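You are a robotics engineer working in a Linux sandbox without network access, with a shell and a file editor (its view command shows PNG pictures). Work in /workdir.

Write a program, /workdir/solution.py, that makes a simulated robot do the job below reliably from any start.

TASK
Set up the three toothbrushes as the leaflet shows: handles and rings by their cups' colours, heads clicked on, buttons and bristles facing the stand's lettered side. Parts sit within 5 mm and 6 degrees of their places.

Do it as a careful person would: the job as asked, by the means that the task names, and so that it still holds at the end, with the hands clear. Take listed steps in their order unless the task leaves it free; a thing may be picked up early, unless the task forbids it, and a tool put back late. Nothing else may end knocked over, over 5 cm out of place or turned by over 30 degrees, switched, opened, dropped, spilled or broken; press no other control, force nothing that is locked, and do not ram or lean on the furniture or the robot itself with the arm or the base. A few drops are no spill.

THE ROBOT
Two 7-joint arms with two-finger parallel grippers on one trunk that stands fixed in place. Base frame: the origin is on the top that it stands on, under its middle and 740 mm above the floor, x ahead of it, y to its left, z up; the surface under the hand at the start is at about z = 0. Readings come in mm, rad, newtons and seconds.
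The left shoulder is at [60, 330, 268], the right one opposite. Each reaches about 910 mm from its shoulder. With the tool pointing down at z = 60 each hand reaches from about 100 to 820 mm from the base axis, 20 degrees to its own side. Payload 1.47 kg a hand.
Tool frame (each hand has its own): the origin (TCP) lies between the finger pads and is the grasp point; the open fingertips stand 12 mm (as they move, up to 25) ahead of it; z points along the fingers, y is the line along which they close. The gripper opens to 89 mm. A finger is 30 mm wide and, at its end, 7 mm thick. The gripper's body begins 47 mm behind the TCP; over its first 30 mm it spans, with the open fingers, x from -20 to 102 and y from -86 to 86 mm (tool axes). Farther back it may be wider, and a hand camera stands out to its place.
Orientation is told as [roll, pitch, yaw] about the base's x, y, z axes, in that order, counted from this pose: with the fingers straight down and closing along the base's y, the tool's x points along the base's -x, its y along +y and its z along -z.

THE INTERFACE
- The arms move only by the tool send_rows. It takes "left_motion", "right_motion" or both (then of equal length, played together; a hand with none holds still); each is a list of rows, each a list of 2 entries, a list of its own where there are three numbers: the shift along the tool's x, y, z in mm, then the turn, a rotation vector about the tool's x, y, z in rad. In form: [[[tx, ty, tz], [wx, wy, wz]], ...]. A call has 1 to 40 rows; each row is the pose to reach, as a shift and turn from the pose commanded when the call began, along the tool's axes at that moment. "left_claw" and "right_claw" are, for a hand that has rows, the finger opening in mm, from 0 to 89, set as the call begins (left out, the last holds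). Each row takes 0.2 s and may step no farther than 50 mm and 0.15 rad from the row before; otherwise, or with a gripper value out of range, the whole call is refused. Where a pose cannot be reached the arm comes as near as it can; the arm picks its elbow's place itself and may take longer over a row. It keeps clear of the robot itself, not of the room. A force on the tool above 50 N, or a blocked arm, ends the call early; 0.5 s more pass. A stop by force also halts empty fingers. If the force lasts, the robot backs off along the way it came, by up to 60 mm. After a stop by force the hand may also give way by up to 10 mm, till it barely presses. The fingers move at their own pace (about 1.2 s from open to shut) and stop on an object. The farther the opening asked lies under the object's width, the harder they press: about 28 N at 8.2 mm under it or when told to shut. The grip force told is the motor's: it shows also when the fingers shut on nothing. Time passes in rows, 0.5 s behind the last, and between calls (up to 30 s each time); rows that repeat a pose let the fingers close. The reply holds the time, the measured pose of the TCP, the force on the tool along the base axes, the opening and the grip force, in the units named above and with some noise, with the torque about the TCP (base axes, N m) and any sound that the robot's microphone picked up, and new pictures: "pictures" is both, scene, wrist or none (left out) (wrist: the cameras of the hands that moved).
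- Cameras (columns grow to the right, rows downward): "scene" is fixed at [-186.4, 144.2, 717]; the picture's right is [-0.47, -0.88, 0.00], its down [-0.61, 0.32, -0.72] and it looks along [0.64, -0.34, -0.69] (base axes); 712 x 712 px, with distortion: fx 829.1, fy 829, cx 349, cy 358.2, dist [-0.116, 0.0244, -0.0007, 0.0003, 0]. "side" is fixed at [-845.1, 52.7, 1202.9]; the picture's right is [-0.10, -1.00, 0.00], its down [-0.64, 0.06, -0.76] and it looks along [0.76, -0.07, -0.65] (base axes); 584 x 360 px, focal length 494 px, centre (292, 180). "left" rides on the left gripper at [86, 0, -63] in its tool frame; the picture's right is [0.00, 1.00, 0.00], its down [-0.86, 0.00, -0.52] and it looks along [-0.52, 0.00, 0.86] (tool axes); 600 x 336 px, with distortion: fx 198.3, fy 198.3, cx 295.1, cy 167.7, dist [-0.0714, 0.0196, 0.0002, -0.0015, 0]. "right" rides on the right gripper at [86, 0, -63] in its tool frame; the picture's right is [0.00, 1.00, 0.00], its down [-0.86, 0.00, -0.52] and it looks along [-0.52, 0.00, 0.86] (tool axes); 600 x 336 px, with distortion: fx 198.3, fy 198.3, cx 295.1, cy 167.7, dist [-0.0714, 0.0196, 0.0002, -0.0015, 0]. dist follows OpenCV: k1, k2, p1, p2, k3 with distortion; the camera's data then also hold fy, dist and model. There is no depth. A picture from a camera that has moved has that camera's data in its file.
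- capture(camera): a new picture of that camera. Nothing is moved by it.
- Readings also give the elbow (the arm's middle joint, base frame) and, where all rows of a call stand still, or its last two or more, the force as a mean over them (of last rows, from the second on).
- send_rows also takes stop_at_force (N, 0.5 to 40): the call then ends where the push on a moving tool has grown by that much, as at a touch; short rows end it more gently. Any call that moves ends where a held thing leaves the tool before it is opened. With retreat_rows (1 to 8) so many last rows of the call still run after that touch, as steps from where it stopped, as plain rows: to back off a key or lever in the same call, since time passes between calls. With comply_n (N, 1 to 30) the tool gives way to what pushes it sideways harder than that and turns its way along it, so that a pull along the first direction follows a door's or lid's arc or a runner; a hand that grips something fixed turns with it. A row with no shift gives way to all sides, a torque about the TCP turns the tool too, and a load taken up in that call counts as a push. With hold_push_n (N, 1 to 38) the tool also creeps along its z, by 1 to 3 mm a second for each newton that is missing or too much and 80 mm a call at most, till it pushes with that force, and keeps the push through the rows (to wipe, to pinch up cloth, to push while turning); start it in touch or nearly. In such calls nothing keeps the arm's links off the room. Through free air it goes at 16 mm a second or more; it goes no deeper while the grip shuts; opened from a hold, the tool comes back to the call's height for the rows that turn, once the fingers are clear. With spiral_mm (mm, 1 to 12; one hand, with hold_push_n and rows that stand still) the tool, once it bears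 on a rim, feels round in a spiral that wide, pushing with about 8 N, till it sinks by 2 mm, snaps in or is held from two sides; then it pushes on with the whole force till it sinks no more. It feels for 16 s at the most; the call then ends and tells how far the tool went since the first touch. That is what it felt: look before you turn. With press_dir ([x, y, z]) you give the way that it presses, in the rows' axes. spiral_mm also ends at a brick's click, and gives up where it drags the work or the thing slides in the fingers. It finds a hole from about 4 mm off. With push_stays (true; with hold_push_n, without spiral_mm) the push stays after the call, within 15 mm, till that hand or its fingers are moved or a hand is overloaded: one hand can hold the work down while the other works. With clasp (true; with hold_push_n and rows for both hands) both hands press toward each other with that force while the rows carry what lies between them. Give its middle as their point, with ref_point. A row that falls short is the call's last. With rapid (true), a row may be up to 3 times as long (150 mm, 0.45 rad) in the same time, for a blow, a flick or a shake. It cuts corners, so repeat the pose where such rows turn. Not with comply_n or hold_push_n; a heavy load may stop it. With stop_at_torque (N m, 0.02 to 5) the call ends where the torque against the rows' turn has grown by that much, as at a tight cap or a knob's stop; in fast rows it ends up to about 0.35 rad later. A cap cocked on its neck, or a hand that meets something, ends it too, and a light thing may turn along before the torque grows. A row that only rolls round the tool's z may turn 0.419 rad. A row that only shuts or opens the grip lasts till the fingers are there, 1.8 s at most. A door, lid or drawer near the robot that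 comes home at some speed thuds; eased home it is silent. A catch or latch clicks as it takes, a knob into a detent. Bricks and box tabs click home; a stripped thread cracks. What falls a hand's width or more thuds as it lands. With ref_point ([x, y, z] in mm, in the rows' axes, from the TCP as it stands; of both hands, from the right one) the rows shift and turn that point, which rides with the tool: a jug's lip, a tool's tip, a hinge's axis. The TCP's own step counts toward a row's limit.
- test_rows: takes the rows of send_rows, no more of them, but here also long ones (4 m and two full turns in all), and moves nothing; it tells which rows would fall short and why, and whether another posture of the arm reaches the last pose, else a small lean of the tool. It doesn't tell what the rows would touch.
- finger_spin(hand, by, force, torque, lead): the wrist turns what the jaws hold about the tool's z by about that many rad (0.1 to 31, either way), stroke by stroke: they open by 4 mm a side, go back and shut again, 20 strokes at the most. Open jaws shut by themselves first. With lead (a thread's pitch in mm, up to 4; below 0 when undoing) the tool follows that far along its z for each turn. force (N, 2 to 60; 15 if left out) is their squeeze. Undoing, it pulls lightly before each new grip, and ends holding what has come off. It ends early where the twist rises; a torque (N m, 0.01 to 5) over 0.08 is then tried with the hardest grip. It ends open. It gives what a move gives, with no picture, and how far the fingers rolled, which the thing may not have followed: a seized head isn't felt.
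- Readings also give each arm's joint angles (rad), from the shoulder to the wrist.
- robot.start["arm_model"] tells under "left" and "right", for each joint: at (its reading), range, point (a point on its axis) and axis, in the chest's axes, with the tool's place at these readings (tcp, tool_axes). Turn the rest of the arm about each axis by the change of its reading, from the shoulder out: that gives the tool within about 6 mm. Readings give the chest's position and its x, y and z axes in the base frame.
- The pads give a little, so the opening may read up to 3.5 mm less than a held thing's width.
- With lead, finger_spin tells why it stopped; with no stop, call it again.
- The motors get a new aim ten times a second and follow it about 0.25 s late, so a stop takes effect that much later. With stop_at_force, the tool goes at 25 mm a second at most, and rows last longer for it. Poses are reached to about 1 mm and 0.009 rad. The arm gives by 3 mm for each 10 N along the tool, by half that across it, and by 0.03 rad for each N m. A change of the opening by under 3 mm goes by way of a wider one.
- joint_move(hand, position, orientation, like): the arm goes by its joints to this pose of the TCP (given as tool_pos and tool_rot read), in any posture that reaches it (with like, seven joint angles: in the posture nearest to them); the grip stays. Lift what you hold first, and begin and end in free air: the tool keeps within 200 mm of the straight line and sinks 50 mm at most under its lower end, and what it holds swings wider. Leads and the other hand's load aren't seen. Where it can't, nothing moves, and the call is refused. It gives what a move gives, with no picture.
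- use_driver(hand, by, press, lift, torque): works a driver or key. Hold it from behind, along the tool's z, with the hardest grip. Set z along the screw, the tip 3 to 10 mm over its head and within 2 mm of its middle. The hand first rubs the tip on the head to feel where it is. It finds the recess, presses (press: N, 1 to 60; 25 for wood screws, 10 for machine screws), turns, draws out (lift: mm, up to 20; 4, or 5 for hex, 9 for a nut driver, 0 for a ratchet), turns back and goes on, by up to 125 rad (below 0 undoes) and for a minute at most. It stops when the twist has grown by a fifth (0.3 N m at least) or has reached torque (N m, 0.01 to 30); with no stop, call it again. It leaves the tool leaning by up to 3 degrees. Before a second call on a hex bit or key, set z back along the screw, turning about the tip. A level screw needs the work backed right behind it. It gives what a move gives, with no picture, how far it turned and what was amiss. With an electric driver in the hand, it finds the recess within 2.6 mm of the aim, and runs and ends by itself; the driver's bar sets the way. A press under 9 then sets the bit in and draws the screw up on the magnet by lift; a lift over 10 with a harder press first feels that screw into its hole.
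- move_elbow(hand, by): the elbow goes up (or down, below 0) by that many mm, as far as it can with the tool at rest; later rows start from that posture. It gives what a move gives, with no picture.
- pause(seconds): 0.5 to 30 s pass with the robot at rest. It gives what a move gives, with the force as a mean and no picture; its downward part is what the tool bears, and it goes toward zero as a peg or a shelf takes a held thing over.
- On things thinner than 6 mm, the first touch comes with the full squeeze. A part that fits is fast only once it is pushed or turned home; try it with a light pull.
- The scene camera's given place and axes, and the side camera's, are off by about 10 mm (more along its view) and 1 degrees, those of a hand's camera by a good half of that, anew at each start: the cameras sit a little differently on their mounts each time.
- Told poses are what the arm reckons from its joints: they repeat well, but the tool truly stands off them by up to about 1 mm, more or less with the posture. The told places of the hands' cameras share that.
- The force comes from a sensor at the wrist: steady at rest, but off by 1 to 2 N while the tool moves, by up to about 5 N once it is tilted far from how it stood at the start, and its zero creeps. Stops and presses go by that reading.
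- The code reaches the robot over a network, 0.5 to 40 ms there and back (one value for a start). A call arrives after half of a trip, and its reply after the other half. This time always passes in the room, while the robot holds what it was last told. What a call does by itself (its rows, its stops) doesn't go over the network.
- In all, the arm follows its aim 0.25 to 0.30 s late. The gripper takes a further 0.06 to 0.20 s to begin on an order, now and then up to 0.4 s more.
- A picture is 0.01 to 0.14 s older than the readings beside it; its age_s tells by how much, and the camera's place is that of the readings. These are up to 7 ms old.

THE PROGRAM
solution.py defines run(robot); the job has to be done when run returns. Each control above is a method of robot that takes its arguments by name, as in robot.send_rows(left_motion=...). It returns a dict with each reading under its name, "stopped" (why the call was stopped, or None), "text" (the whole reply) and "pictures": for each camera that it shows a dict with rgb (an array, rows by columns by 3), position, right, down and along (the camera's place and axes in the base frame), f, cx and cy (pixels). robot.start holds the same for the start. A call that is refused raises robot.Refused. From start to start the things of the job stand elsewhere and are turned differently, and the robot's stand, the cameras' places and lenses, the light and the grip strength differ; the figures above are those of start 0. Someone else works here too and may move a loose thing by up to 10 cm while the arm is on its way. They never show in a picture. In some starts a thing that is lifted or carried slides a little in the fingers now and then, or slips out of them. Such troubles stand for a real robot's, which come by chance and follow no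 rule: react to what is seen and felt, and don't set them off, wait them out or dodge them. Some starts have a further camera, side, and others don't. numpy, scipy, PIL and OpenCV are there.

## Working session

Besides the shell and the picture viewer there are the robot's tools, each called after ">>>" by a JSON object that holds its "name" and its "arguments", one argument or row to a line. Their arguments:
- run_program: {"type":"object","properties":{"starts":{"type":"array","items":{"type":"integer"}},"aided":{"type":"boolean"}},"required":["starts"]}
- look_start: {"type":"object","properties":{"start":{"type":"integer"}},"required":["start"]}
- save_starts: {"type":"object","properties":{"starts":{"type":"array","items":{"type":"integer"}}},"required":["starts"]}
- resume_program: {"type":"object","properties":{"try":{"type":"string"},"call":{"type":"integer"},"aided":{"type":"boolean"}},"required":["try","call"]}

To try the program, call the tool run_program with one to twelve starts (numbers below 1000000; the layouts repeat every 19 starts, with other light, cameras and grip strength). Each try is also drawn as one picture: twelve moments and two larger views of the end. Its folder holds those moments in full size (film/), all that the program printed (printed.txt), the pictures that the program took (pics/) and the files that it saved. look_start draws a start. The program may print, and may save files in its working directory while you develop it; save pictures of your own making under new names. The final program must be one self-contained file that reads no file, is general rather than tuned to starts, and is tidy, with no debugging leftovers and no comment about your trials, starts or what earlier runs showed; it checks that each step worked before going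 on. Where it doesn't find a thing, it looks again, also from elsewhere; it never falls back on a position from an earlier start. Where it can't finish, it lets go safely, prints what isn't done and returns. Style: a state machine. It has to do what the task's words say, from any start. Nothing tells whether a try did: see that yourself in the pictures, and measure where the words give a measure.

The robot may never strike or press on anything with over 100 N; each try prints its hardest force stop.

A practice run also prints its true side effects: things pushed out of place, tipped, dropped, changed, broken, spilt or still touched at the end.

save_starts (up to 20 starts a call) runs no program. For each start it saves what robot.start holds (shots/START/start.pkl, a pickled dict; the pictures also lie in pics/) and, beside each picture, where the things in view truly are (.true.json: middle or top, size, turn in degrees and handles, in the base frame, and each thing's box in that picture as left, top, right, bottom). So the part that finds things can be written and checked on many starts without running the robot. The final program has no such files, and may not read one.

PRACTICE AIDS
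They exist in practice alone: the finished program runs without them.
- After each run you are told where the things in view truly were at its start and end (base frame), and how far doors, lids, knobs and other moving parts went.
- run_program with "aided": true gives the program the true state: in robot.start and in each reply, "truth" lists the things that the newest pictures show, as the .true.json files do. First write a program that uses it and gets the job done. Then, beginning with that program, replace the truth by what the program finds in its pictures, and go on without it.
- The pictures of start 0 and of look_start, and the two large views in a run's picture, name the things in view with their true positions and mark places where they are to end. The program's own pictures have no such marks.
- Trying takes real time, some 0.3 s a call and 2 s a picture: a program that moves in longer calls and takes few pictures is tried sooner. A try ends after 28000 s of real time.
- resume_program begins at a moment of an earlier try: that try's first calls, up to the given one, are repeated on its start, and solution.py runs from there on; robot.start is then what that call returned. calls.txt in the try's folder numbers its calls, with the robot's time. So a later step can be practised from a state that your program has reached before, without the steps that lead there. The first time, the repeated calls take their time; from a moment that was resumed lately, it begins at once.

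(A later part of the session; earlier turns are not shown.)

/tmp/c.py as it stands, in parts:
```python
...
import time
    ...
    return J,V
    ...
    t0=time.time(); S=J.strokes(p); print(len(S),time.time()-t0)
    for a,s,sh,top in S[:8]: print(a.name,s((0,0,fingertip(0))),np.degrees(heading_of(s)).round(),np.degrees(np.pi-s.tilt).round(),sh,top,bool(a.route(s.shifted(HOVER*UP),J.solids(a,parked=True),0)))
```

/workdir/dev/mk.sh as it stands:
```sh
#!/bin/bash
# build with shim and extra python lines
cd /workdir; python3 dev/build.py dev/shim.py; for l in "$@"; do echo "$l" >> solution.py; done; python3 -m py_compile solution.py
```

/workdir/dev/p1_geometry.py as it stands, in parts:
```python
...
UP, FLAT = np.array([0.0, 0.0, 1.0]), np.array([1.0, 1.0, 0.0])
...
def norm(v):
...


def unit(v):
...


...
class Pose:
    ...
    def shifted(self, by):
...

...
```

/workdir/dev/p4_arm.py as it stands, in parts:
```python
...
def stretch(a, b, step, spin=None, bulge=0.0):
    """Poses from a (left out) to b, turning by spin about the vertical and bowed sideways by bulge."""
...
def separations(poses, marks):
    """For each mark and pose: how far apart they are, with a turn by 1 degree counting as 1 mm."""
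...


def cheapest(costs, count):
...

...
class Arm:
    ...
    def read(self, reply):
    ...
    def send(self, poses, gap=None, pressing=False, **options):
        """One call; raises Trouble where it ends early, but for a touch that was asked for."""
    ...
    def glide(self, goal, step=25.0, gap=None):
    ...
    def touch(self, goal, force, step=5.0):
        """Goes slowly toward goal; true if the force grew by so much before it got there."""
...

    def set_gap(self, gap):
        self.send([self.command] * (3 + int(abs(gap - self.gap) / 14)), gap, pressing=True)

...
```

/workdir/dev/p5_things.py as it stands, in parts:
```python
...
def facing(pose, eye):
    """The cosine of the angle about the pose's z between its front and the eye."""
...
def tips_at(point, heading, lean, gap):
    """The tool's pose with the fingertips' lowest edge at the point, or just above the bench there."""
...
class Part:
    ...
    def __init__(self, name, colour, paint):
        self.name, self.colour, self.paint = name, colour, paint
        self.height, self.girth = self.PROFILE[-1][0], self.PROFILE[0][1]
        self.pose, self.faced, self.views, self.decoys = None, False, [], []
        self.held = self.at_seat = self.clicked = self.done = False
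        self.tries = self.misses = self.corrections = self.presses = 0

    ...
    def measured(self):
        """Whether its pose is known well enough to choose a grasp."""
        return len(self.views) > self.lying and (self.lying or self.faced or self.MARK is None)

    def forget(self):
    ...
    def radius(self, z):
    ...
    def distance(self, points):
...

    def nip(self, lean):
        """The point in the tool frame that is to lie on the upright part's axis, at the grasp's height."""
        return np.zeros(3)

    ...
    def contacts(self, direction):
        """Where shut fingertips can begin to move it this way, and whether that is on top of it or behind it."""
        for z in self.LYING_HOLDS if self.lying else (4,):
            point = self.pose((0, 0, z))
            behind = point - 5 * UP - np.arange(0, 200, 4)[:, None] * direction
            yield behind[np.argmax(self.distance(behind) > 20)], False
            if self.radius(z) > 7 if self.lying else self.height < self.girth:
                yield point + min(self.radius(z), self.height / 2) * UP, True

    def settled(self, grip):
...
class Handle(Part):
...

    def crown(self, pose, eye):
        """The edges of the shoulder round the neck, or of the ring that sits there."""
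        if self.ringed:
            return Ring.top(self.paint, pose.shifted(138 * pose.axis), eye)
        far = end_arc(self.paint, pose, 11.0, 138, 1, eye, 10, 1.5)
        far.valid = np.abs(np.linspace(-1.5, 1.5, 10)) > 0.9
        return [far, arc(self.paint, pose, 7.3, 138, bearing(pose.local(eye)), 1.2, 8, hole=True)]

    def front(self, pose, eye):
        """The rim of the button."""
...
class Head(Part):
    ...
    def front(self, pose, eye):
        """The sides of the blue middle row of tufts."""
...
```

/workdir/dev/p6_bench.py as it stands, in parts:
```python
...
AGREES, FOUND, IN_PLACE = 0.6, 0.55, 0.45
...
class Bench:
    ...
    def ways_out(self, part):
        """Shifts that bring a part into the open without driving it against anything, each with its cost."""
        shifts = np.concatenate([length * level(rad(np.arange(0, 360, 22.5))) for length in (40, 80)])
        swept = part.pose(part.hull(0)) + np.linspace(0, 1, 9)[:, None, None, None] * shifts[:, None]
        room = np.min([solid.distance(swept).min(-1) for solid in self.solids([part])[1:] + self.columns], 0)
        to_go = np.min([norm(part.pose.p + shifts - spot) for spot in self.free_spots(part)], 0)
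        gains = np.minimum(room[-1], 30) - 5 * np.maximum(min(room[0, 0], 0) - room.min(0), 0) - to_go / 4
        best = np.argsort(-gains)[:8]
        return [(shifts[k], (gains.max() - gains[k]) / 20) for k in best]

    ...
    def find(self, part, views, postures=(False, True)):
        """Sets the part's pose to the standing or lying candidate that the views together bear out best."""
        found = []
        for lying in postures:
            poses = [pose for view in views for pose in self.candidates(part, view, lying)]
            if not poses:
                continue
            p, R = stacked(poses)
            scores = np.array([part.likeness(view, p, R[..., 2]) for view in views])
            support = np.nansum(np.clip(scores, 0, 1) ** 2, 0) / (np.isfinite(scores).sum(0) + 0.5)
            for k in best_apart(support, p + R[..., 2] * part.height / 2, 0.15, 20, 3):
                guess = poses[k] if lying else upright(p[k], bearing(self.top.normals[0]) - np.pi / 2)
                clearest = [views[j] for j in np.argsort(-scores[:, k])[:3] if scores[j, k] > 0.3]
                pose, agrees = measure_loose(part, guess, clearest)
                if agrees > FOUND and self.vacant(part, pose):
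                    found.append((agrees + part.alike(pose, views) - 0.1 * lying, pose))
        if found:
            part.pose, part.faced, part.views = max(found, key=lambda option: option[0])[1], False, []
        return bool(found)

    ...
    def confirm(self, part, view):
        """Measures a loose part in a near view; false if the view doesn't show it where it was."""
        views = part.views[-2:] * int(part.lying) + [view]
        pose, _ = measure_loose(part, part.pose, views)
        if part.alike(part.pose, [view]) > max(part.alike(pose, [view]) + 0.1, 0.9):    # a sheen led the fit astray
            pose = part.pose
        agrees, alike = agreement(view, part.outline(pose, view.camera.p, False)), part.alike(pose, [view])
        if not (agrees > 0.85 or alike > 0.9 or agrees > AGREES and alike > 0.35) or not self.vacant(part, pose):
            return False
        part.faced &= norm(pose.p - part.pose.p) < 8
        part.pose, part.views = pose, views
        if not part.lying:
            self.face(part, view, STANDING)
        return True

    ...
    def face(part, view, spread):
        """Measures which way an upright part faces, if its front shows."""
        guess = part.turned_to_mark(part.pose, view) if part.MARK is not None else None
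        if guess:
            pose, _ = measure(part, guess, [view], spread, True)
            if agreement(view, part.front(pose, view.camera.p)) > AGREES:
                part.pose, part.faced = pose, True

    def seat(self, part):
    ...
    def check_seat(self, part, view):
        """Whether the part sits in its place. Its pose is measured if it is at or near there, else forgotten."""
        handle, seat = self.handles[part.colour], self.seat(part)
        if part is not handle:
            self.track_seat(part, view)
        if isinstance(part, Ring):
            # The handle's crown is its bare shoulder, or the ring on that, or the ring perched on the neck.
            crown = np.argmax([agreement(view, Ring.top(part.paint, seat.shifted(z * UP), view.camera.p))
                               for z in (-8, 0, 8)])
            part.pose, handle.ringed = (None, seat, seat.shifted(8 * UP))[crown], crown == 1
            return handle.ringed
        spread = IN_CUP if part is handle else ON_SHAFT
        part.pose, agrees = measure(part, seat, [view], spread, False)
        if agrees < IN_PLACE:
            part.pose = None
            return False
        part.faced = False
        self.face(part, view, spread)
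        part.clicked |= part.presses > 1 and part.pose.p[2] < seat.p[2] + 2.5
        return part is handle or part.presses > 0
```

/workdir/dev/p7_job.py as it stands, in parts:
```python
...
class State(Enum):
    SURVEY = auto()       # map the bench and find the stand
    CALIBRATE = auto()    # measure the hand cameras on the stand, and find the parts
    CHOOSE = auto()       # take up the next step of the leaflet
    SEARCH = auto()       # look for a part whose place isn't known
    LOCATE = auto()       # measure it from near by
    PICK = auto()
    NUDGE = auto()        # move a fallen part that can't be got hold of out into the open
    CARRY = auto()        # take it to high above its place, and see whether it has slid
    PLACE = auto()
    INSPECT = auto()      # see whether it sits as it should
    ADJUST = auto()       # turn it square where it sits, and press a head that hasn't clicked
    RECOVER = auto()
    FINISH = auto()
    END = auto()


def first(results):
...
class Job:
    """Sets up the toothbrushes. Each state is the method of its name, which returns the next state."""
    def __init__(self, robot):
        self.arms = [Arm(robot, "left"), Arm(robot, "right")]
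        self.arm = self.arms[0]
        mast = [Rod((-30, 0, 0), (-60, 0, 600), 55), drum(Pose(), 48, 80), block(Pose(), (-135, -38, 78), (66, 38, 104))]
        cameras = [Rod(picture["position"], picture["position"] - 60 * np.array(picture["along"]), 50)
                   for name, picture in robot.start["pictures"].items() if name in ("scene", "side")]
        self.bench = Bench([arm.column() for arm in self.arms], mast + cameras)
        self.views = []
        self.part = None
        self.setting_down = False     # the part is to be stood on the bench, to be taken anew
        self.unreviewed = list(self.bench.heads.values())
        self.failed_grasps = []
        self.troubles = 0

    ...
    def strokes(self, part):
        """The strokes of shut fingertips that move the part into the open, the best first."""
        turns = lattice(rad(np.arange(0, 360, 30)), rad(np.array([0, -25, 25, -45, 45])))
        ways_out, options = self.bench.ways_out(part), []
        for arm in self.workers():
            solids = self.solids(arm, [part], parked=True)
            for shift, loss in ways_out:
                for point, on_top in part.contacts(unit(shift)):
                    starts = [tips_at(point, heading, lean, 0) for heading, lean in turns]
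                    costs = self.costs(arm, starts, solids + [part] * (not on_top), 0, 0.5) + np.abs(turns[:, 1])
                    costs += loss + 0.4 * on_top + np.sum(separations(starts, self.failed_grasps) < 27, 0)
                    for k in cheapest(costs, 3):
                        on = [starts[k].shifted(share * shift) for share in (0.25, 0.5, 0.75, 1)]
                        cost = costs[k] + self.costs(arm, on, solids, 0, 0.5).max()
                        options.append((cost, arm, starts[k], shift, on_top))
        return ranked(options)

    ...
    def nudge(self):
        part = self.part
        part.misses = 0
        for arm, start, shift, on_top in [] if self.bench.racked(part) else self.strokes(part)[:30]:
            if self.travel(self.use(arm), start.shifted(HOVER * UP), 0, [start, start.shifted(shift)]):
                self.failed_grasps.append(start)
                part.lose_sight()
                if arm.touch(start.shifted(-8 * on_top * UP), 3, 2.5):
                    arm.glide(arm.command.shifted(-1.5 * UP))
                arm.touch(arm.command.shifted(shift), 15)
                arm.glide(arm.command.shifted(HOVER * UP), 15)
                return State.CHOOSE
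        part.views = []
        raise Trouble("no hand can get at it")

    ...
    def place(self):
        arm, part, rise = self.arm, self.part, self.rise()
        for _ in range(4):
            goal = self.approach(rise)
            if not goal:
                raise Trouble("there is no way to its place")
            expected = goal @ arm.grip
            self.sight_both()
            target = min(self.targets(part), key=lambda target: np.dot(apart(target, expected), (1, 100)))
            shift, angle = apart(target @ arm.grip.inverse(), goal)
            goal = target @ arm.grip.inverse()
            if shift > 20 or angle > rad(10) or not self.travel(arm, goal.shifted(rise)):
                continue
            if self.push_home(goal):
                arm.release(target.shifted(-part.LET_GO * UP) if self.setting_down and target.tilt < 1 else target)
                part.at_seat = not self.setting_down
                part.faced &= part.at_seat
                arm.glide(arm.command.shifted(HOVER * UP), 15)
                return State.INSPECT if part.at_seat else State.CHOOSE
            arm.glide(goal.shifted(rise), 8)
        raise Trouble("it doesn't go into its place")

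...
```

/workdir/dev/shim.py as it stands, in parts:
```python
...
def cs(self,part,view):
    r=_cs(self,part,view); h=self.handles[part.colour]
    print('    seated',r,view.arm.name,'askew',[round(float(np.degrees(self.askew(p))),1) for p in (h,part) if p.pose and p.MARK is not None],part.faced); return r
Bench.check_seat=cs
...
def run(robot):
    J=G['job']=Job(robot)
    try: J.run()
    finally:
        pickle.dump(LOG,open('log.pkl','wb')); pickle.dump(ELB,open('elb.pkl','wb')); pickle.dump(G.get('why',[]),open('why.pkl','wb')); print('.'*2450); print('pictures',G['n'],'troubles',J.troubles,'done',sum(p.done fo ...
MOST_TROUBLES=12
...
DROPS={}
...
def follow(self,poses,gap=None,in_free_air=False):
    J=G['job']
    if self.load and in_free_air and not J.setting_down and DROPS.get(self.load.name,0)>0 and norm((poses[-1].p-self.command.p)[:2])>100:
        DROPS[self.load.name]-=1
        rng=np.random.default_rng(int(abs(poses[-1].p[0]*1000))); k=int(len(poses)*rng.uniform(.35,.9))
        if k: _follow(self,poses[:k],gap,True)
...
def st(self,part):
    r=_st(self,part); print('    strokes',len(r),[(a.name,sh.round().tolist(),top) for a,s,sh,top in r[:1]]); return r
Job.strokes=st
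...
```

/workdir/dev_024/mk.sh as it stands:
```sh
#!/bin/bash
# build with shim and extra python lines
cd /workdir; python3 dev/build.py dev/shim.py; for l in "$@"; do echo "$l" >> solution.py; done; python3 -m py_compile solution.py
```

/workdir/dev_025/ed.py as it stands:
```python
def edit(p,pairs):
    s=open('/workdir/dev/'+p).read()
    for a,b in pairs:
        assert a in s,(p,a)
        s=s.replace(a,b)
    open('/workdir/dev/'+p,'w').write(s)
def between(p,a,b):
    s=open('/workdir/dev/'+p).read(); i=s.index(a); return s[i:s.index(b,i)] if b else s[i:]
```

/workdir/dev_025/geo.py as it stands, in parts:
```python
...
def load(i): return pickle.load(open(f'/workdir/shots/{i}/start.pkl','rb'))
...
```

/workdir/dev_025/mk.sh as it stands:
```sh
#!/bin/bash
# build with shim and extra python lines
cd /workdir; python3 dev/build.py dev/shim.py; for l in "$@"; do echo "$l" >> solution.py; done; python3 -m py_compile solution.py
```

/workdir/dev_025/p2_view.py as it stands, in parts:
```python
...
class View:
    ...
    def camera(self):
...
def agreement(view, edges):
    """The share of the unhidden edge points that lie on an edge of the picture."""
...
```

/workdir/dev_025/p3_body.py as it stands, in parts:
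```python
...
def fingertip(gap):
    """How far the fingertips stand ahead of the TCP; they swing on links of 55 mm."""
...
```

View /tmp/a.png

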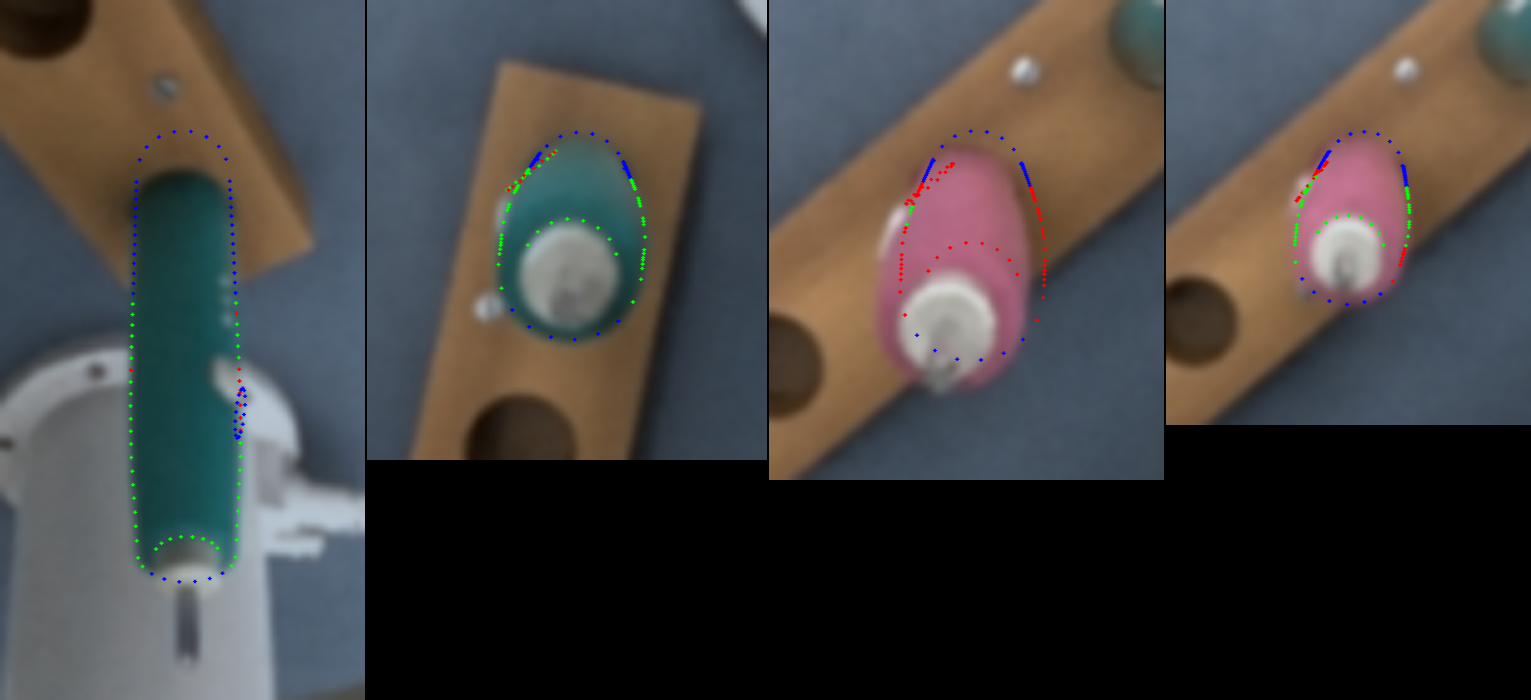

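```bash
cd /workdir && cat > /tmp/e5.py <<'EOF'
exec(open('/workdir/dev/ed.py').read())
edit('p5_things.py',[
("""        self.pose, self.faced, self.views, self.decoys = None, False, [], []
""","""        self.pose, self.views, self.decoys = None, [], []
        self.faced = 0.0      # how clearly its front has been seen
"""),
("""        return len(self.views) > self.lying and (self.lying or self.faced or self.MARK is None)
""","""        return len(self.views) > self.lying and (self.lying or self.faced > 0 or self.MARK is None)
"""),
("""    def nip(self, lean):
        \"\"\"The point in the tool frame""","""    def clarity(self, pose, eye):
        \"\"\"How well its front can be measured from there.\"\"\"
        return 1.0

    def nip(self, lean):
        \"\"\"The point in the tool frame"""),
("""    def crown(self, pose, eye):
""","""    def clarity(self, pose, eye):
        return facing(pose, eye) ** 2 * norm(unit(eye - pose(self.MARK[0])) * FLAT)

    def crown(self, pose, eye):
"""),
])
edit('p6_bench.py',[
("max(found, key=lambda option: option[0])[1], False, []","max(found, key=lambda option: option[0])[1], 0.0, []"),
("        part.faced &= norm(pose.p - part.pose.p) < 8\n","        part.faced *= norm(pose.p - part.pose.p) < 8\n"),
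("""            if agreement(view, part.front(pose, view.camera.p)) > AGREES:
                part.pose, part.faced = pose, True
""","""            clarity = part.clarity(pose, view.camera.p)
            if agreement(view, part.front(pose, view.camera.p)) > AGREES and clarity > 0.7 * part.faced:
                part.pose, part.faced = pose, clarity
"""),
("        part.faced = False\n","        part.faced = 0.0\n"),
("\"\"\"Measures which way an upright part faces, if its front shows.\"\"\"","\"\"\"Measures which way an upright part faces, if its front shows about as clearly as before.\"\"\""),
])
edit('p7_job.py',[("part.faced &= part.at_seat","part.faced *= part.at_seat")])
EOF
python3 /tmp/e5.py; grep -n 'faced' dev/p[5-7]*.py | cut -c1-140; sed -i "s/,part.faced); return r/,round(float(part.faced),2)); return r/" dev/shim.py; bash dev/mk.sh "RESUME=('/workdir/runs/025_start31/snaps.pkl',0,12)" "UNTIL='head for the teal handle'" "_h=Job.holds" "Job.holds=lambda s,p: _h(s,p) if G.get('nudged') else G.update(nudged=1) or []"
```

```text
dev/p5_things.py:55:        self.faced = 0.0      # how clearly its front has been seen
dev/p5_things.py:66:        return len(self.views) > self.lying and (self.lying or self.faced > 0 or self.MARK is None)
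dev/p5_things.py:218:    def outline(self, pose, eye, faced):
dev/p5_things.py:225:        return edges + self.crown(pose, eye) + (self.front(pose, eye) if faced else [])
dev/p5_things.py:251:    def outline(self, pose, eye, faced):
dev/p5_things.py:285:    def outline(self, pose, eye, faced):
dev/p5_things.py:288:        if not faced:
dev/p6_bench.py:41:def measure(part, guess, views, spread, faced, pivot=0.0, reaches=NEAR_EDGES):
dev/p6_bench.py:43:    x = fit(lambda x, view: part.outline(guess.nudged(x, pivot), view.camera.p, faced), views, spread, reaches)
dev/p6_bench.py:45:    return pose, np.mean([agreement(view, part.outline(pose, view.camera.p, faced)) for view in views])
dev/p6_bench.py:254:            part.pose, part.faced, part.views = max(found, key=lambda option: option[0])[1], 0.0, []
dev/p6_bench.py:270:        part.faced *= norm(pose.p - part.pose.p) < 8
dev/p6_bench.py:283:            if agreement(view, part.front(pose, view.camera.p)) > AGREES and clarity > 0.7 * part.faced:
dev/p6_bench.py:284:                part.pose, part.faced = pose, clarity
dev/p6_bench.py:324:        part.faced = 0.0
dev/p7_job.py:275:        fits = [measure(part, held, [view], (*GRIPPED, part.TWIST), part.faced, pivot)]
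dev/p7_job.py:276:        fits += [measure(part, held.shifted(-slid * UP), [view], (*SLID, part.TWIST), part.faced, pivot)
dev/p7_job.py:455:                part.faced *= part.at_seat
dev/p7_job.py:476:        elif part is handle and (not part.faced or askew > MOST_ADJUSTED):
2104 lines
```

>>> {"name": "resume_program", "arguments": {
  "try": "025_start31",
  "call": 539,
  "aided": true
}}

```text
start 31: the program ran to its end; ended at 1033 s after 190 calls; force stops 0; side effects: none; picture: runs/029_start31/film.png
truly, at the start (base frame, mm): charging stand middle [458.0, -207.0, 17.0], turned -67.0 degrees; pink toothbrush handle middle [269.0, 7.0, 88.0], turned -15.0 degrees; pink ring middle [349.0, -271.0, 4.0], turned -145.0 degrees; yellow toothbrush handle middle [318.0, -42.0, 88.0], turned -70.0 degrees; yellow ring middle [187.0, -232.0, 4.0], turned -174.0 degrees; teal toothbrush handle middle [219.0, 57.0, 88.0], turned -35.0 degrees; teal ring middle [321.0, -234.0, 4.0], turned 85.0 degrees; brush head middle [592.0, -319.0, 52.0], turned -65.0 degrees; brush head middle [636.0, -362.0, 52.0], turned -30.0 degrees; brush head middle [678.0, -405.0, 52.0], turned -10.0 degrees; leaflet middle [639.0, -93.0, 133.0], turned -49.0 degrees
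truly, at the end (base frame, mm): charging stand middle [458.0, -207.0, 17.0], turned -67.0 degrees; pink toothbrush handle middle [434.0, -133.0, 91.0], turned -67.0 degrees; pink ring middle [435.0, -133.0, 150.0], turned -127.0 degrees; yellow toothbrush handle middle [464.0, -205.0, 91.0], turned -71.0 degrees; yellow ring middle [464.0, -205.0, 150.0], turned 61.0 degrees; teal toothbrush handle middle [494.0, -275.0, 91.0], turned -67.0 degrees; teal ring middle [494.0, -275.0, 150.0], turned -175.0 degrees; brush head middle [462.0, -206.0, 194.0], turned -66.0 degrees; brush head middle [433.0, -134.0, 194.0], turned -67.0 degrees; brush head middle [492.0, -275.0, 194.0], turned -66.0 degrees; leaflet middle [639.0, -93.0, 133.0], turned -49.0 degrees
...........................................................................................................................................................................................................................................................................................................................................................................................................................................................................................................................................................................................................................................................................................................................................................................................................................................................................................................................................................................................................................................................................................................................................................................................................................................................................................................................................................................................................................................................................................................................................................................................................................................................................................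..........................................................................................................................................................................................................................................................................................................................................................................................................................................................................................................................................................................................................................................................................................................................................................................................................................................
pictures 24 troubles 1 done 9 drops 0 tests 39 0 38 real 1349
```

```bash
cd /workdir && grep -v '^\.\.\.\.' runs/029_start31/printed.txt | cut -c1-150 | head -60
```

```text
[0s/955] locate head for the teal handle
    #0 head for the tea LYING x1 a=1.00 at [ 570.4 -361.6    8.2] err [-1.6 -0.6 -0.2] yaw -15.8 tilt 90.5/92
    #1 head for the tea LYING x2 a=1.00 at [ 570.3 -362.     7.9] err [-1.7 -1.  -0.6] yaw -15.3 tilt 91.2/92
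[756s/982] pick head for the teal handle
    hover right None down roll 2.48 unreachable 0
[756s/982] nudge head for the teal handle
    strokes 54 [('right', [-74.0, -31.0, 0.0], True)]
[778s/1009] search head for the teal handle
    find [2, 3, 4] [ 564.6 -361.2    8.2] err [-2.4  0.8 -0.3] yaw -15.0 tilt 90.3/92
[795s/1031] locate head for the teal handle
    #5 head for the tea LYING x1 a=1.00 at [ 564.9 -362.3    8.2] err [-2.1 -0.3 -0.2] yaw -16.0 tilt 90.5/92
    #6 head for the tea LYING x2 a=1.00 at [ 564.7 -362.6    7.9] err [-2.3 -0.6 -0.6] yaw -15.3 tilt 91.3/92
[815s/1054] pick head for the teal handle
    hover right ([0.0, -15.0], 50.0) down roll 0.71 unreachable 0
    #7 head for the tea LYING x3 a=0.97 at [ 564.5 -362.6    7.9] err [-2.5 -0.6 -0.5] yaw -15.2 tilt 91.3/92
[834s/1077] place head for the teal handle
    #8 head for the tea GRIPPED a=0.82 d=[-1.3 -0.2 -0.4] err [ 0.4  3.5 -0.9] yaw 8.6 tilt 89.6/88
    grip [3.6 0.6 0.9] [ 0.   0.1 -0. ] err [-1.7  2.  -0.5] yaw 8.9 tilt 89.6/88
    push True [-0.1  0.1  1.1] gap 6.4
[853s/1109] locate head for the teal handle
    #9 head for the tea LYING x1 a=1.00 at [ 350.1 -374.5    8.2] err [-1.9  1.5 -0.2] yaw -16.5 tilt 90.3/92
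    #10 head for the tea LYING x2 a=1.00 at [ 349.7 -374.2    7.8] err [-2.3  1.8 -0.7] yaw -15.6 tilt 90.9/92
[868s/1127] pick head for the teal handle
    hover right ([180.0, 30.0], 50.0) down roll -0.41 unreachable 0
    #11 head for the tea LYING x3 a=1.00 at [ 349.7 -374.2    7.8] err [-2.4  1.8 -0.7] yaw -15.6 tilt 90.8/92
[882s/1144] place head for the teal handle
      ! 886.4 stopped in row 8 (right hand): the held thing left the tool; the commanded pose is now the measured one
place (head for the teal handle): stopped in row 8 (right hand): the held thing left the tool; the commanded pose is now the measured one
[886s/1150] recover head for the teal handle
[896s/1157] search head for the teal handle
    find [12, 13, 14] [ 506.3 -492.2    8.1] err [-0.7  2.8 -0.4] yaw -15.7 tilt 89.9/92
[912s/1182] locate head for the teal handle
    #15 head for the tea LYING x1 a=1.00 at [ 505.  -493.8    8.3] err [-2.   1.2 -0.2] yaw -17.0 tilt 90.5/92
    #16 head for the tea LYING x2 a=1.00 at [ 505.2 -493.5    8.1] err [-1.8  1.5 -0.3] yaw -16.3 tilt 91.1/92
[930s/1203] pick head for the teal handle
    hover right ([0.0, -42.0], 50.0) down roll 2.41 unreachable 0
    #17 head for the tea LYING x3 a=1.00 at [ 505.5 -493.2    8. ] err [-1.6  1.8 -0.4] yaw -16.3 tilt 91.3/92
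[952s/1232] place head for the teal handle
    #18 head for the tea GRIPPED a=0.96 d=[0.2 0.7 0.9] err [ 0.2  2.  -0.3] yaw 82.9 tilt 0.4/1
    grip [-1.   0.5 -0.2] [-0.2 -0.3 -0. ] err [ 0.2  2.  -0.3] yaw 82.9 tilt 0.4/1
    push True [ 0.3 -0.4  0. ] gap 6.7
[973s/1264] locate head for the teal handle
    #19 head for the tea STANDING a=1.00 d=[-2. -1.  0.] err [-0.8  1.8 -0.5] yaw 80.0 tilt 0.1/0
    #19 head for the tea STANDING+ a=1.00 d=[-0. -0.  0.] err [-1.2 -0.1 -0.5] yaw -0.6 tilt 0.2/0
[983s/1273] pick head for the teal handle
    hover right ([0.0, 0.0], 57.0)  roll 0.54 unreachable 0
    #20 head for the tea STANDING a=0.86 d=[-0.1  0.9  0. ] err [-1.3  0.9 -0.5] yaw -0.6 tilt 0.2/0
    #20 head for the tea STANDING+ a=0.94 d=[ 0. -0.  0.] err [-1.3  1.  -0.4] yaw 0.5 tilt 0.3/0
[996s/1287] carry head for the teal handle
    #21 head for the tea GRIPPED+ a=0.73 d=[-2.2 -0.2 -0.5] err [-0.4  0.4  0.9] yaw -0.2 tilt 0.7/1
    grip [2.1 0.7 0.5] [-0.7  0.1  0. ] err [-0.4  0.4  0.9] yaw -0.2 tilt 0.7/1
[1004s/1297] place head for the teal handle
    #22 head for the tea GRIPPED+ a=0.91 d=[ 0.1  0.4 -0.3] err [-1.   0.3  0.9] yaw 0.3 tilt 0.7/1
    grip [-0.3  0.4  0.3] [ 0.9 -0.   0. ] err [-1.   0.3  0.9] yaw 0.3 tilt 0.7/1
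    #22 teal handle IN_CUP+ a=0.86 d=[ 0.  -0.3 -0. ] err [-0.5  0.5 -0.1] yaw 1.9 tilt 1.0/0
      ! 1019.9 heard: snap
    push True [2.9 0.8 1.7] gap 11.2
[1024s/1338] inspect head for the teal handle
    #23 teal handle IN_CUP+ a=0.72 d=[-0. -0. -0.] err [-0.8  0.9 -0.1] yaw 0.1 tilt 1.2/0
    #23 head for the tea ON_SHAFT a=1.00 d=[ 0.4 -0.1  0.6] err [-0.5  0.3  0. ] yaw -0.0 tilt 0.1/0
```

```bash
cd /workdir && cat > /tmp/d.py <<'EOF'
import pickle,numpy as np,sys
np.set_printoptions(precision=1,suppress=True,linewidth=170)
E=pickle.load(open(sys.argv[1]+'/elb.pkl','rb'))
for e in E:
    if float(sys.argv[2])<e[5]<float(sys.argv[3]): print(e[0],np.array(e[1]),np.degrees(e[2]),np.array(e[3]),e[5])
EOF
python3 /tmp/d.py runs/029_start31 765 779; python3 /tmp/d.py runs/028_start24 428 439;  python3 /tmp/d.py runs/028_start24 485 496
```

```text
right [ 548.1 -347.4  107.8] [  0.    0.1 120.1] [ 176.2 -329.1  542.1] 765.1
right [ 548.1 -347.7   37.3] [  0.    0.1 120. ] [ 215.  -327.1  522. ] 771.8
right [ 548.2 -347.8   37.2] [  0.    0.2 120. ] [ 215.  -327.1  522. ] 772.8
right [ 474.4 -378.3   36.1] [  0.    0.1 120.1] [ 168.1 -335.9  545. ] 776.7
right [ 473.7 -378.5  100.8] [  0.    0.1 120.1] [ 119.9 -335.9  560.1] 778.5
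right [ 92.3 113.5  54.9] [  0.2  25.3 -30. ] [  80.9 -223.9  545. ] 432.6
right [148.7  57.4  54.8] [  0.2  25.3 -30. ] [  88.1 -254.   554. ] 436.4
right [148.7  57.2 119.8] [  0.2  25.3 -30. ] [  71.8 -304.1  564. ] 438.2
right [ 83.7 121.9  55.6] [  0.1 -25.  150. ] [  97.2 -223.1  542.9] 488.3
right [ 83.5 121.4  55.5] [ -0.1 -25.  150.1] [  97.  -223.9  544.2] 489.3
right [113.8  48.9  55.4] [ -0.2 -25.1 150.1] [  82.2 -269.   557.8] 493.3
right [114.2  47.2 119.1] [  0. -25. 150.] [  51.1 -317.9  565. ] 495.1
```

```bash
cd /workdir && cat > /tmp/e6.py <<'EOF'
exec(open('/workdir/dev/ed.py').read())
edit('p5_things.py',[
("""        \"\"\"Where shut fingertips can begin to move it this way, and whether that is on top of it or behind it.\"\"\"
        for z in self.LYING_HOLDS if self.lying else (4,):
            point = self.pose((0, 0, z))
            behind = point - 5 * UP - np.arange(0, 200, 4)[:, None] * direction
            yield behind[np.argmax(self.distance(behind) > 20)], False
            if self.radius(z) > 7 if self.lying else self.height < self.girth:
                yield point + min(self.radius(z), self.height / 2) * UP, True
""","""        \"\"\"The places behind it, low down and just under its top, from where fingertips can push it this way.\"\"\"
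        for z in self.LYING_HOLDS if self.lying else (4,):
            behind = self.pose((0, 0, z)) - np.arange(0, 200, 2)[:, None] * direction
            rises = (-5, self.girth - 2) if self.lying and self.radius(z) == self.girth else (-5,)
            for room, rise in itertools.product((12, 20), rises):
                yield behind[np.argmax(self.distance(behind) > room)] + rise * UP
"""),
])
edit('p6_bench.py',[("best = np.argsort(-gains)[:8]","best = np.argsort(-gains)[:12]")])
edit('p7_job.py',[
("""            for shift, loss in ways_out:
                for point, on_top in part.contacts(unit(shift)):
                    starts = [tips_at(point, heading, lean, 0) for heading, lean in turns]
                    costs = self.costs(arm, starts, solids + [part] * (not on_top), 0, 0.5) + np.abs(turns[:, 1])
                    costs += loss + 0.4 * on_top + np.sum(separations(starts, self.failed_grasps) < 27, 0)
                    for k in cheapest(costs, 3):
                        on = [starts[k].shifted(share * shift) for share in (0.25, 0.5, 0.75, 1)]
                        cost = costs[k] + self.costs(arm, on, solids, 0, 0.5).max()
                        options.append((cost, arm, starts[k], shift, on_top))
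""","""            for shift, cost, point in pushes:
                starts = [tips_at(point, heading, lean, 0) for heading, lean in turns]
                costs = cost + self.costs(arm, starts, solids + [part], 0, 0.5) + np.abs(turns[:, 1])
                costs += sum(norm((point - tried) * FLAT) < 20 for tried in self.pushed_from)
                for k in cheapest(costs, 2):
                    on = [starts[k].shifted(share * shift) for share in (0.25, 0.5, 0.75, 1)]
                    options.append((costs[k] + self.costs(arm, on, solids, 0, 0.5).max(), arm, starts[k], shift))
"""),
("""        ways_out, options = self.bench.ways_out(part), []
""","""        pushes = [(shift, cost, point) for shift, cost in self.bench.ways_out(part)
                  for point in part.contacts(unit(shift))]
        options = []
"""),
("\"\"\"The strokes of shut fingertips that move the part into the open, the best first.\"\"\"","\"\"\"The arms, first poses and shifts with which shut fingers can push the part into the open, the best first.\"\"\""),
("        self.failed_grasps = []\n","        self.failed_grasps, self.pushed_from = [], []\n"),
("for arm, start, shift, on_top in [] if","for arm, start, shift in [] if"),
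("""                self.failed_grasps.append(start)
""","""                self.pushed_from.append(start((0, 0, fingertip(0))))
"""),
("""                if arm.touch(start.shifted(-8 * on_top * UP), 3, 2.5):
                    arm.glide(arm.command.shifted(-1.5 * UP))
""","""                if arm.touch(start.shifted(-2 * UP), 3, 2.5):
                    arm.glide(arm.command.shifted(UP))
"""),
("# move a fallen part that can't be got hold of out into the open","# push a fallen part that can't be got hold of out into the open"),
])
EOF
python3 /tmp/e6.py; sed -i 's/(a.name,sh.round().tolist(),top) for a,s,sh,top in/(a.name,s((0,0,24)).round().tolist(),sh.round().tolist()) for a,s,sh in/' dev/shim.py; sed -i 's/for a,s,sh,top in S/for a,s,sh in S/; s/,sh,top,bool/,sh,bool/' /tmp/c.py; python3 /tmp/c.py | grep -v '^\[(\['; bash dev/mk.sh "RESUME=('/workdir/runs/025_start31/snaps.pkl',0,12)" "_h=Job.holds" "Job.holds=lambda s,p: []" "MOST_TRIES=6"
```

```text
[ 570.14 -361.81    8.04] [-0.84  0.54 -0.03] free [[300.0, -225.0, 0.0], [350.0, -375.0, 0.0], [250.0, -150.0, 0.0], [500.0, -450.0, 0.0]]
holds [('right', array([0., 0.]), 66.0), ('right', array([ 0., 15.]), 50.0), ('right', array([ 0., 15.]), 66.0), ('right', array([-20., -15.]), 50.0)] 0.802168607711792
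70 5.366424083709717
right [ 608.9  -361.     14.85] -210.0 0.0 [-56.57 -56.57   0.  ] True
right [ 608.9  -361.     14.85] -240.0 0.0 [-56.57 -56.57   0.  ] True
right [ 617.37 -366.6    14.85] 90.0 0.0 [-73.91 -30.61   0.  ] True
right [ 617.37 -366.6    14.85] -240.0 0.0 [-73.91 -30.61   0.  ] True
right [ 626.61 -362.78   14.85] 60.0 0.0 [-73.91 -30.61   0.  ] True
right [ 626.61 -362.78   14.85] 90.0 0.0 [-73.91 -30.61   0.  ] True
right [ 614.56 -355.34   14.85] 90.0 0.0 [-56.57 -56.57   0.  ] True
right [ 614.56 -355.34   14.85] 60.0 0.0 [-56.57 -56.57   0.  ] True
[60.32 60.28 54.96] [-0.48 -0.72  0.51] free [[350.0, -300.0, 0.0], [400.0, -375.0, 0.0], [325.0, -425.0, 0.0], [475.0, -425.0, 0.0]]
holds [('left', array([0., 0.]), 62.0), ('right', array([160., -15.]), 35.0), ('left', array([200.,   0.]), 62.0), ('left', array([-20.,   0.]), 62.0)] 0.5678479671478271
254 10.445580959320068
right [ 44.22 120.22  32.04] -180.0 25.0 [ 56.57 -56.57   0.  ] False
right [ 44.22 120.22  32.04] 0.0 25.0 [ 56.57 -56.57   0.  ] False
right [ 51.7  121.36  48.74] -210.0 25.0 [ 56.57 -56.57   0.  ] False
right [ 51.7  121.36  48.74] -30.0 25.0 [ 56.57 -56.57   0.  ] False
right [ 48.63 125.53  53.01] -30.0 45.0 [ 56.57 -56.57   0.  ] False
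right [ 59.62 142.05  41.39] -30.0 45.0 [ 56.57 -56.57   0.  ] False
right [ 34.3  100.83  66.66] -180.0 45.0 [ 56.57 -56.57   0.  ] False
right [ 58.78 137.03  53.01] -30.0 45.0 [ 30.61 -73.91   0.  ] False
2103 lines
```

>>> {"name": "resume_program", "arguments": {
  "try": "025_start31",
  "call": 539,
  "aided": true
}}

```text
start 31: the program ran to its end; ended at 952 s after 116 calls; force stops 1, the hardest at 50 N; side effects: none; picture: runs/030_start31/film.png
truly, at the start (base frame, mm): charging stand middle [458.0, -207.0, 17.0], turned -67.0 degrees; pink toothbrush handle middle [269.0, 7.0, 88.0], turned -15.0 degrees; pink ring middle [349.0, -271.0, 4.0], turned -145.0 degrees; yellow toothbrush handle middle [318.0, -42.0, 88.0], turned -70.0 degrees; yellow ring middle [187.0, -232.0, 4.0], turned -174.0 degrees; teal toothbrush handle middle [219.0, 57.0, 88.0], turned -35.0 degrees; teal ring middle [321.0, -234.0, 4.0], turned 85.0 degrees; brush head middle [592.0, -319.0, 52.0], turned -65.0 degrees; brush head middle [636.0, -362.0, 52.0], turned -30.0 degrees; brush head middle [678.0, -405.0, 52.0], turned -10.0 degrees; leaflet middle [639.0, -93.0, 133.0], turned -49.0 degrees
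truly, at the end (base frame, mm): charging stand middle [458.0, -207.0, 17.0], turned -67.0 degrees; pink toothbrush handle middle [434.0, -133.0, 91.0], turned -67.0 degrees; pink ring middle [435.0, -133.0, 150.0], turned -127.0 degrees; yellow toothbrush handle middle [464.0, -205.0, 91.0], turned -71.0 degrees; yellow ring middle [464.0, -205.0, 150.0], turned 61.0 degrees; teal toothbrush handle middle [494.0, -274.0, 91.0], turned -68.0 degrees; teal ring middle [493.0, -274.0, 150.0], turned -176.0 degrees; brush head middle [462.0, -206.0, 194.0], turned -66.0 degrees; brush head middle [433.0, -134.0, 194.0], turned -67.0 degrees; brush head middle [511.0, -392.0, 7.0], turned -129.0 degrees; leaflet middle [639.0, -93.0, 133.0], turned -49.0 degrees
............................................................................................................................................................................................................................................................................................................................................................................................................................................................................................................................................................................................................................................................................................................................................................................................................................................................................................................................................................................................................................................................................................................................................................................................................................................................................................................................................................................................................................................................................................................................................................................................................................................................................................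..........................................................................................................................................................................................................................................................................................................................................................................................................................................................................................................................................................................................................................................................................................................................................................................................................................................
pictures 17 troubles 1 done 8 drops 0 tests 23 0 40 real 278
```

```bash
cd /workdir && grep -v '^\.\.\.\.' runs/030_start31/printed.txt | cut -c1-150 | head -40
```

```text
[0s/1] locate head for the teal handle
    #0 head for the tea LYING x1 a=1.00 at [ 570.4 -361.7    8.2] err [-1.6 -0.7 -0.2] yaw -16.1 tilt 90.5/92
    #1 head for the tea LYING x2 a=1.00 at [ 570.2 -362.     7.9] err [-1.7 -1.  -0.5] yaw -15.3 tilt 91.3/92
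[757s/27] pick head for the teal handle
    hover right None down roll 2.48 unreachable 0
[757s/27] nudge head for the teal handle
    strokes 69 [('right', [609.0, -361.0, 15.0], [-57.0, -57.0, 0.0])]
      ! 778.8 stopped in row 17 (right hand): the force on the tool passed its limit at 50 N (the readings are from after the stop); t
nudge (head for the teal handle): stopped in row 17 (right hand): the force on the tool passed its limit at 50 N (the readings are from after the stop
[779s/57] recover head for the teal handle
[788s/67] search head for the teal handle
    find [2, 3, 4] [ 543.8 -373.8    8.2] err [-2.2  1.2 -1.2] yaw -178.7 tilt 90.4/95
[804s/92] locate head for the teal handle
    #5 head for the tea LYING x1 a=1.00 at [ 545.9 -374.3    8.2] err [-0.1  0.7 -1.2] yaw 178.8 tilt 90.7/95
    #6 head for the tea LYING x2 a=1.00 at [ 545.2 -374.9    7.6] err [-0.8  0.1 -1.9] yaw -179.2 tilt 92.2/95
[824s/114] pick head for the teal handle
    hover right None down roll -2.37 unreachable 0
[824s/114] nudge head for the teal handle
    strokes 185 [('right', [587.0, -387.0, 15.0], [-74.0, -31.0, 0.0])]
[845s/143] search head for the teal handle
    find [7, 8, 9] [ 520.9 -385.8    8.4] err [-1.1  0.2 -2.1] yaw 1.1 tilt 90.2/87
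[860s/166] locate head for the teal handle
    #10 head for the tea LYING x1 a=1.00 at [ 520.7 -387.2    8.3] err [-1.3 -1.2 -2.2] yaw 2.7 tilt 90.3/87
    #11 head for the tea LYING x2 a=1.00 at [ 521.7 -386.     9.4] err [-0.3  0.  -1.1] yaw 0.6 tilt 89.6/87
[882s/192] pick head for the teal handle
    hover right None down roll -2.52 unreachable 0
[882s/192] nudge head for the teal handle
    strokes 187 [('right', [563.0, -398.0, 16.0], [-37.0, -15.0, 0.0])]
[908s/225] search head for the teal handle
    find [12, 13, 14] [ 508.3 -392.8    8.1] err [-2.7 -0.8 -0.3] yaw -16.2 tilt 90.0/92
[924s/247] inspect head for the pink handle
    #15 pink handle IN_CUP+ a=0.65 d=[ 0.2 -0.1  0. ] err [-1.3  1.   0.1] yaw 4.4 tilt 0.9/0
    #15 head for the pin ON_SHAFT a=0.97 d=[ 1.7 -1.   2.1] err [-1.5  0.6  1.7] yaw 0.6 tilt 0.1/0
    #15 head for the pin ON_SHAFT+ a=0.95 d=[ 0.5 -0.   0.1] err [-1.   0.6  1.8] yaw 0.7 tilt 0.2/0
    seated True right askew [3.8, 0.1] 1.0
[934s/259] inspect head for the yellow handle
    #16 yellow handle IN_CUP+ a=0.69 d=[ 0.2 -0.3  0. ] err [-0.8 -0.3  0.1] yaw 1.7 tilt 0.6/0
    #16 head for the yel ON_SHAFT a=0.81 d=[0.8 0.  1. ] err [-0.2  0.2  0.6] yaw -0.2 tilt 0.1/0
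    #16 head for the yel ON_SHAFT+ a=0.79 d=[ 0.  -0.   0.3] err [-0.2  0.3  0.9] yaw -1.4 tilt 0.1/0
    seated True right askew [-3.1, -1.2] 1.0
```

```bash
cd /workdir && cat > /tmp/e7.py <<'EOF'
exec(open('/workdir/dev/ed.py').read())
edit('p5_things.py',[
("""        \"\"\"The places behind it, low down and just under its top, from where fingertips can push it this way.\"\"\"
""","""        \"\"\"The places behind it from where fingertips can push it this way, with their costs:
        low down, or else just under its top, over something low that it lies against.\"\"\"
"""),
("""                yield behind[np.argmax(self.distance(behind) > room)] + rise * UP
""","""                yield behind[np.argmax(self.distance(behind) > room)] + rise * UP, 2.5 * (rise > 0)
"""),
])
edit('p7_job.py',[
("""        pushes = [(shift, cost, point) for shift, cost in self.bench.ways_out(part)
                  for point in part.contacts(unit(shift))]
""","""        pushes = [(shift, cost + more, point) for shift, cost in self.bench.ways_out(part)
                  for point, more in part.contacts(unit(shift))]
"""),
("                arm.touch(arm.command.shifted(shift), 15)\n","                arm.shove(shift)\n"),
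])
edit('p4_arm.py',[
("""    def set_gap(self, gap):
""","""    def shove(self, shift):
        \"\"\"Moves sideways with a light force, giving way to what gets under the fingers.\"\"\"
        self.send(stretch(self.command, self.command.shifted(shift), 3.0), pressing=True, stop_at_force=15, comply_n=6)
        self.command = self.pose

    def set_gap(self, gap):
"""),
])
EOF
python3 /tmp/e7.py; python3 /tmp/c.py | grep -v '^\[(\[' | head -11; bash dev/mk.sh "RESUME=('/workdir/runs/025_start31/snaps.pkl',0,12)" "Job.holds=lambda s,p: []" "MOST_TRIES=5" "_c=Part.contacts" "Part.contacts=lambda s,d: [(p,-c if not G['job'].pushed_from else c) for p,c in _c(s,d)]" "Job.inspect=lambda s: State.FINISH"
```

```text
[ 570.14 -361.81    8.04] [-0.84  0.54 -0.03] free [[300.0, -225.0, 0.0], [350.0, -375.0, 0.0], [250.0, -150.0, 0.0], [500.0, -450.0, 0.0]]
holds [('right', array([0., 0.]), 66.0), ('right', array([ 0., 15.]), 50.0), ('right', array([ 0., 15.]), 66.0), ('right', array([-20., -15.]), 50.0)] 0.7183516025543213
70 4.998351097106934
right [ 535.54 -318.04    2.36] -240.0 0.0 [ 30.61 -73.91   0.  ] True
right [ 534.19 -309.6     8.7 ] -180.0 25.0 [ -0. -80.   0.] True
right [ 540.99 -297.83    8.7 ] -240.0 25.0 [ -0. -80.   0.] True
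right [ 547.78 -306.01    8.7 ] -90.0 25.0 [ -0. -80.   0.] True
right [ 547.78 -306.01    8.7 ] 90.0 25.0 [ -0. -80.   0.] True
right [ 534.19 -309.6     8.7 ] -180.0 25.0 [ -0. -40.   0.] True
right [ 528.74 -306.27    8.7 ] -240.0 25.0 [ 30.61 -73.91   0.  ] True
right [ 547.78 -306.01    8.7 ] 90.0 25.0 [ -0. -40.   0.] True
2109 lines
```

>>> {"name": "resume_program", "arguments": {
  "try": "025_start31",
  "call": 539,
  "aided": true
}}

```text
start 31: the program ran to its end; ended at 907 s after 86 calls; force stops 0; side effects: none; picture: runs/031_start31/film.png
truly, at the start (base frame, mm): charging stand middle [458.0, -207.0, 17.0], turned -67.0 degrees; pink toothbrush handle middle [269.0, 7.0, 88.0], turned -15.0 degrees; pink ring middle [349.0, -271.0, 4.0], turned -145.0 degrees; yellow toothbrush handle middle [318.0, -42.0, 88.0], turned -70.0 degrees; yellow ring middle [187.0, -232.0, 4.0], turned -174.0 degrees; teal toothbrush handle middle [219.0, 57.0, 88.0], turned -35.0 degrees; teal ring middle [321.0, -234.0, 4.0], turned 85.0 degrees; brush head middle [592.0, -319.0, 52.0], turned -65.0 degrees; brush head middle [636.0, -362.0, 52.0], turned -30.0 degrees; brush head middle [678.0, -405.0, 52.0], turned -10.0 degrees; leaflet middle [639.0, -93.0, 133.0], turned -49.0 degrees
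truly, at the end (base frame, mm): charging stand middle [458.0, -207.0, 17.0], turned -67.0 degrees; pink toothbrush handle middle [434.0, -133.0, 91.0], turned -67.0 degrees; pink ring middle [435.0, -133.0, 150.0], turned -127.0 degrees; yellow toothbrush handle middle [464.0, -205.0, 91.0], turned -71.0 degrees; yellow ring middle [464.0, -205.0, 150.0], turned 61.0 degrees; teal toothbrush handle middle [494.0, -274.0, 91.0], turned -68.0 degrees; teal ring middle [493.0, -274.0, 150.0], turned -176.0 degrees; brush head middle [462.0, -206.0, 194.0], turned -66.0 degrees; brush head middle [433.0, -134.0, 194.0], turned -67.0 degrees; brush head middle [526.0, -430.0, 7.0], turned -87.0 degrees; leaflet middle [639.0, -93.0, 133.0], turned -49.0 degrees
.............................................................................................................................................................................................................................................................................................................................................................................................................................................................................................................................................................................................................................................................................................................................................................................................................................................................................................................................................................................................................................................................................................................................................................................................................................................................................................................................................................................................................................................................................................................................................................................................................................................................................................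.........................................................................................................................................................................................................................................................................................................................................................................................................................................................................................................................................................................................................................................................................................................................................................................................................................................
pictures 12 troubles 0 done 8 drops 0 tests 16 0 29 real 223
```

```bash
cd /workdir && grep -v '^\.\.\.\.' runs/031_start31/printed.txt | cut -c1-150 | head -30;  python3 /tmp/d.py runs/031_start31 770 783
```

```text
[0s/2] locate head for the teal handle
    #0 head for the tea LYING x1 a=1.00 at [ 570.2 -362.     8.2] err [-1.8 -1.  -0.2] yaw -15.6 tilt 90.5/92
    #1 head for the tea LYING x2 a=1.00 at [ 570.1 -362.2    8.1] err [-1.9 -1.2 -0.4] yaw -15.0 tilt 91.0/92
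[756s/28] pick head for the teal handle
    hover right None down roll 2.47 unreachable 0
[756s/28] nudge head for the teal handle
    strokes 69 [('right', [609.0, -361.0, 15.0], [-57.0, -57.0, 0.0])]
[782s/61] search head for the teal handle
    find [2, 3, 4] [ 552.2 -383.7    8.1] err [-0.8  1.3 -1.4] yaw 179.4 tilt 89.5/91
[800s/86] locate head for the teal handle
    #5 head for the tea LYING x1 a=1.00 at [ 552.8 -383.7    8.2] err [-0.2  1.3 -1.3] yaw 179.1 tilt 90.3/91
    #6 head for the tea LYING x2 a=1.00 at [ 552.8 -384.     7.9] err [-0.2  1.  -1.6] yaw 179.5 tilt 90.8/91
[821s/111] pick head for the teal handle
    hover right None down roll 2.3 unreachable 0
[821s/111] nudge head for the teal handle
    strokes 192 [('right', [577.0, -365.0, 3.0], [-74.0, -31.0, 0.0])]
[848s/146] search head for the teal handle
    find [7, 8, 9] [ 522.2 -414.     8.3] err [-0.8  2.  -0.1] yaw 17.4 tilt 90.4/92
[866s/173] locate head for the teal handle
    #10 head for the tea LYING x1 a=0.86 at [ 524.  -414.8    8.1] err [ 1.   1.2 -0.4] yaw -157.2 tilt 90.2/92
    #11 head for the tea LYING x2 a=0.97 at [ 522.3 -414.2    8.1] err [-0.7  1.8 -0.3] yaw 17.0 tilt 90.7/92
[881s/190] pick head for the teal handle
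    hover right None down roll -0.73 unreachable 0
[881s/190] nudge head for the teal handle
    strokes 192 [('right', [484.0, -384.0, 4.0], [15.0, -37.0, 0.0])]
[902s/217] finish head for the pink handle
Not done: head for the teal handle.
pictures 12 troubles 0 done 8 drops 0 tests 16 0 29 real 223
right [ 609.  -361.1   37. ] [  0.    0.  149.9] [ 252.1 -347.   495. ] 774.6
right [ 552.3 -418.1   37.6] [ -0.1   0.1 149.9] [ 219.  -361.2  518. ] 780.6
right [ 552.3 -417.8  102.4] [ -0.1   0.1 149.9] [ 184.9 -354.   537. ] 782.3
```

```bash
cd /workdir && cat >> dev/shim.py <<'EOF'
RANDOM_DROPS=0
_init=Job.__init__
def init(self,robot):
    _init(self,robot)
    if RANDOM_DROPS:
        rng=np.random.default_rng(int(robot.start['pictures']['scene']['rgb'].sum())); P=self.bench.parts
        DROPS.update({P[k].name:1 for k in rng.choice(9,RANDOM_DROPS,replace=False)})
Job.__init__=init
EOF
sed -i 's/k=int(len(poses)\*rng.uniform(.35,.9))/k=int(len(poses)*rng.uniform(.05,1.0))/' dev/shim.py
sed -i "s/print('.'\*2450)/print('.'*2400)/" dev/shim.py
bash dev/mk.sh "RANDOM_DROPS=4" "MOST_TROUBLES=16"
```

```text
2117 lines
```

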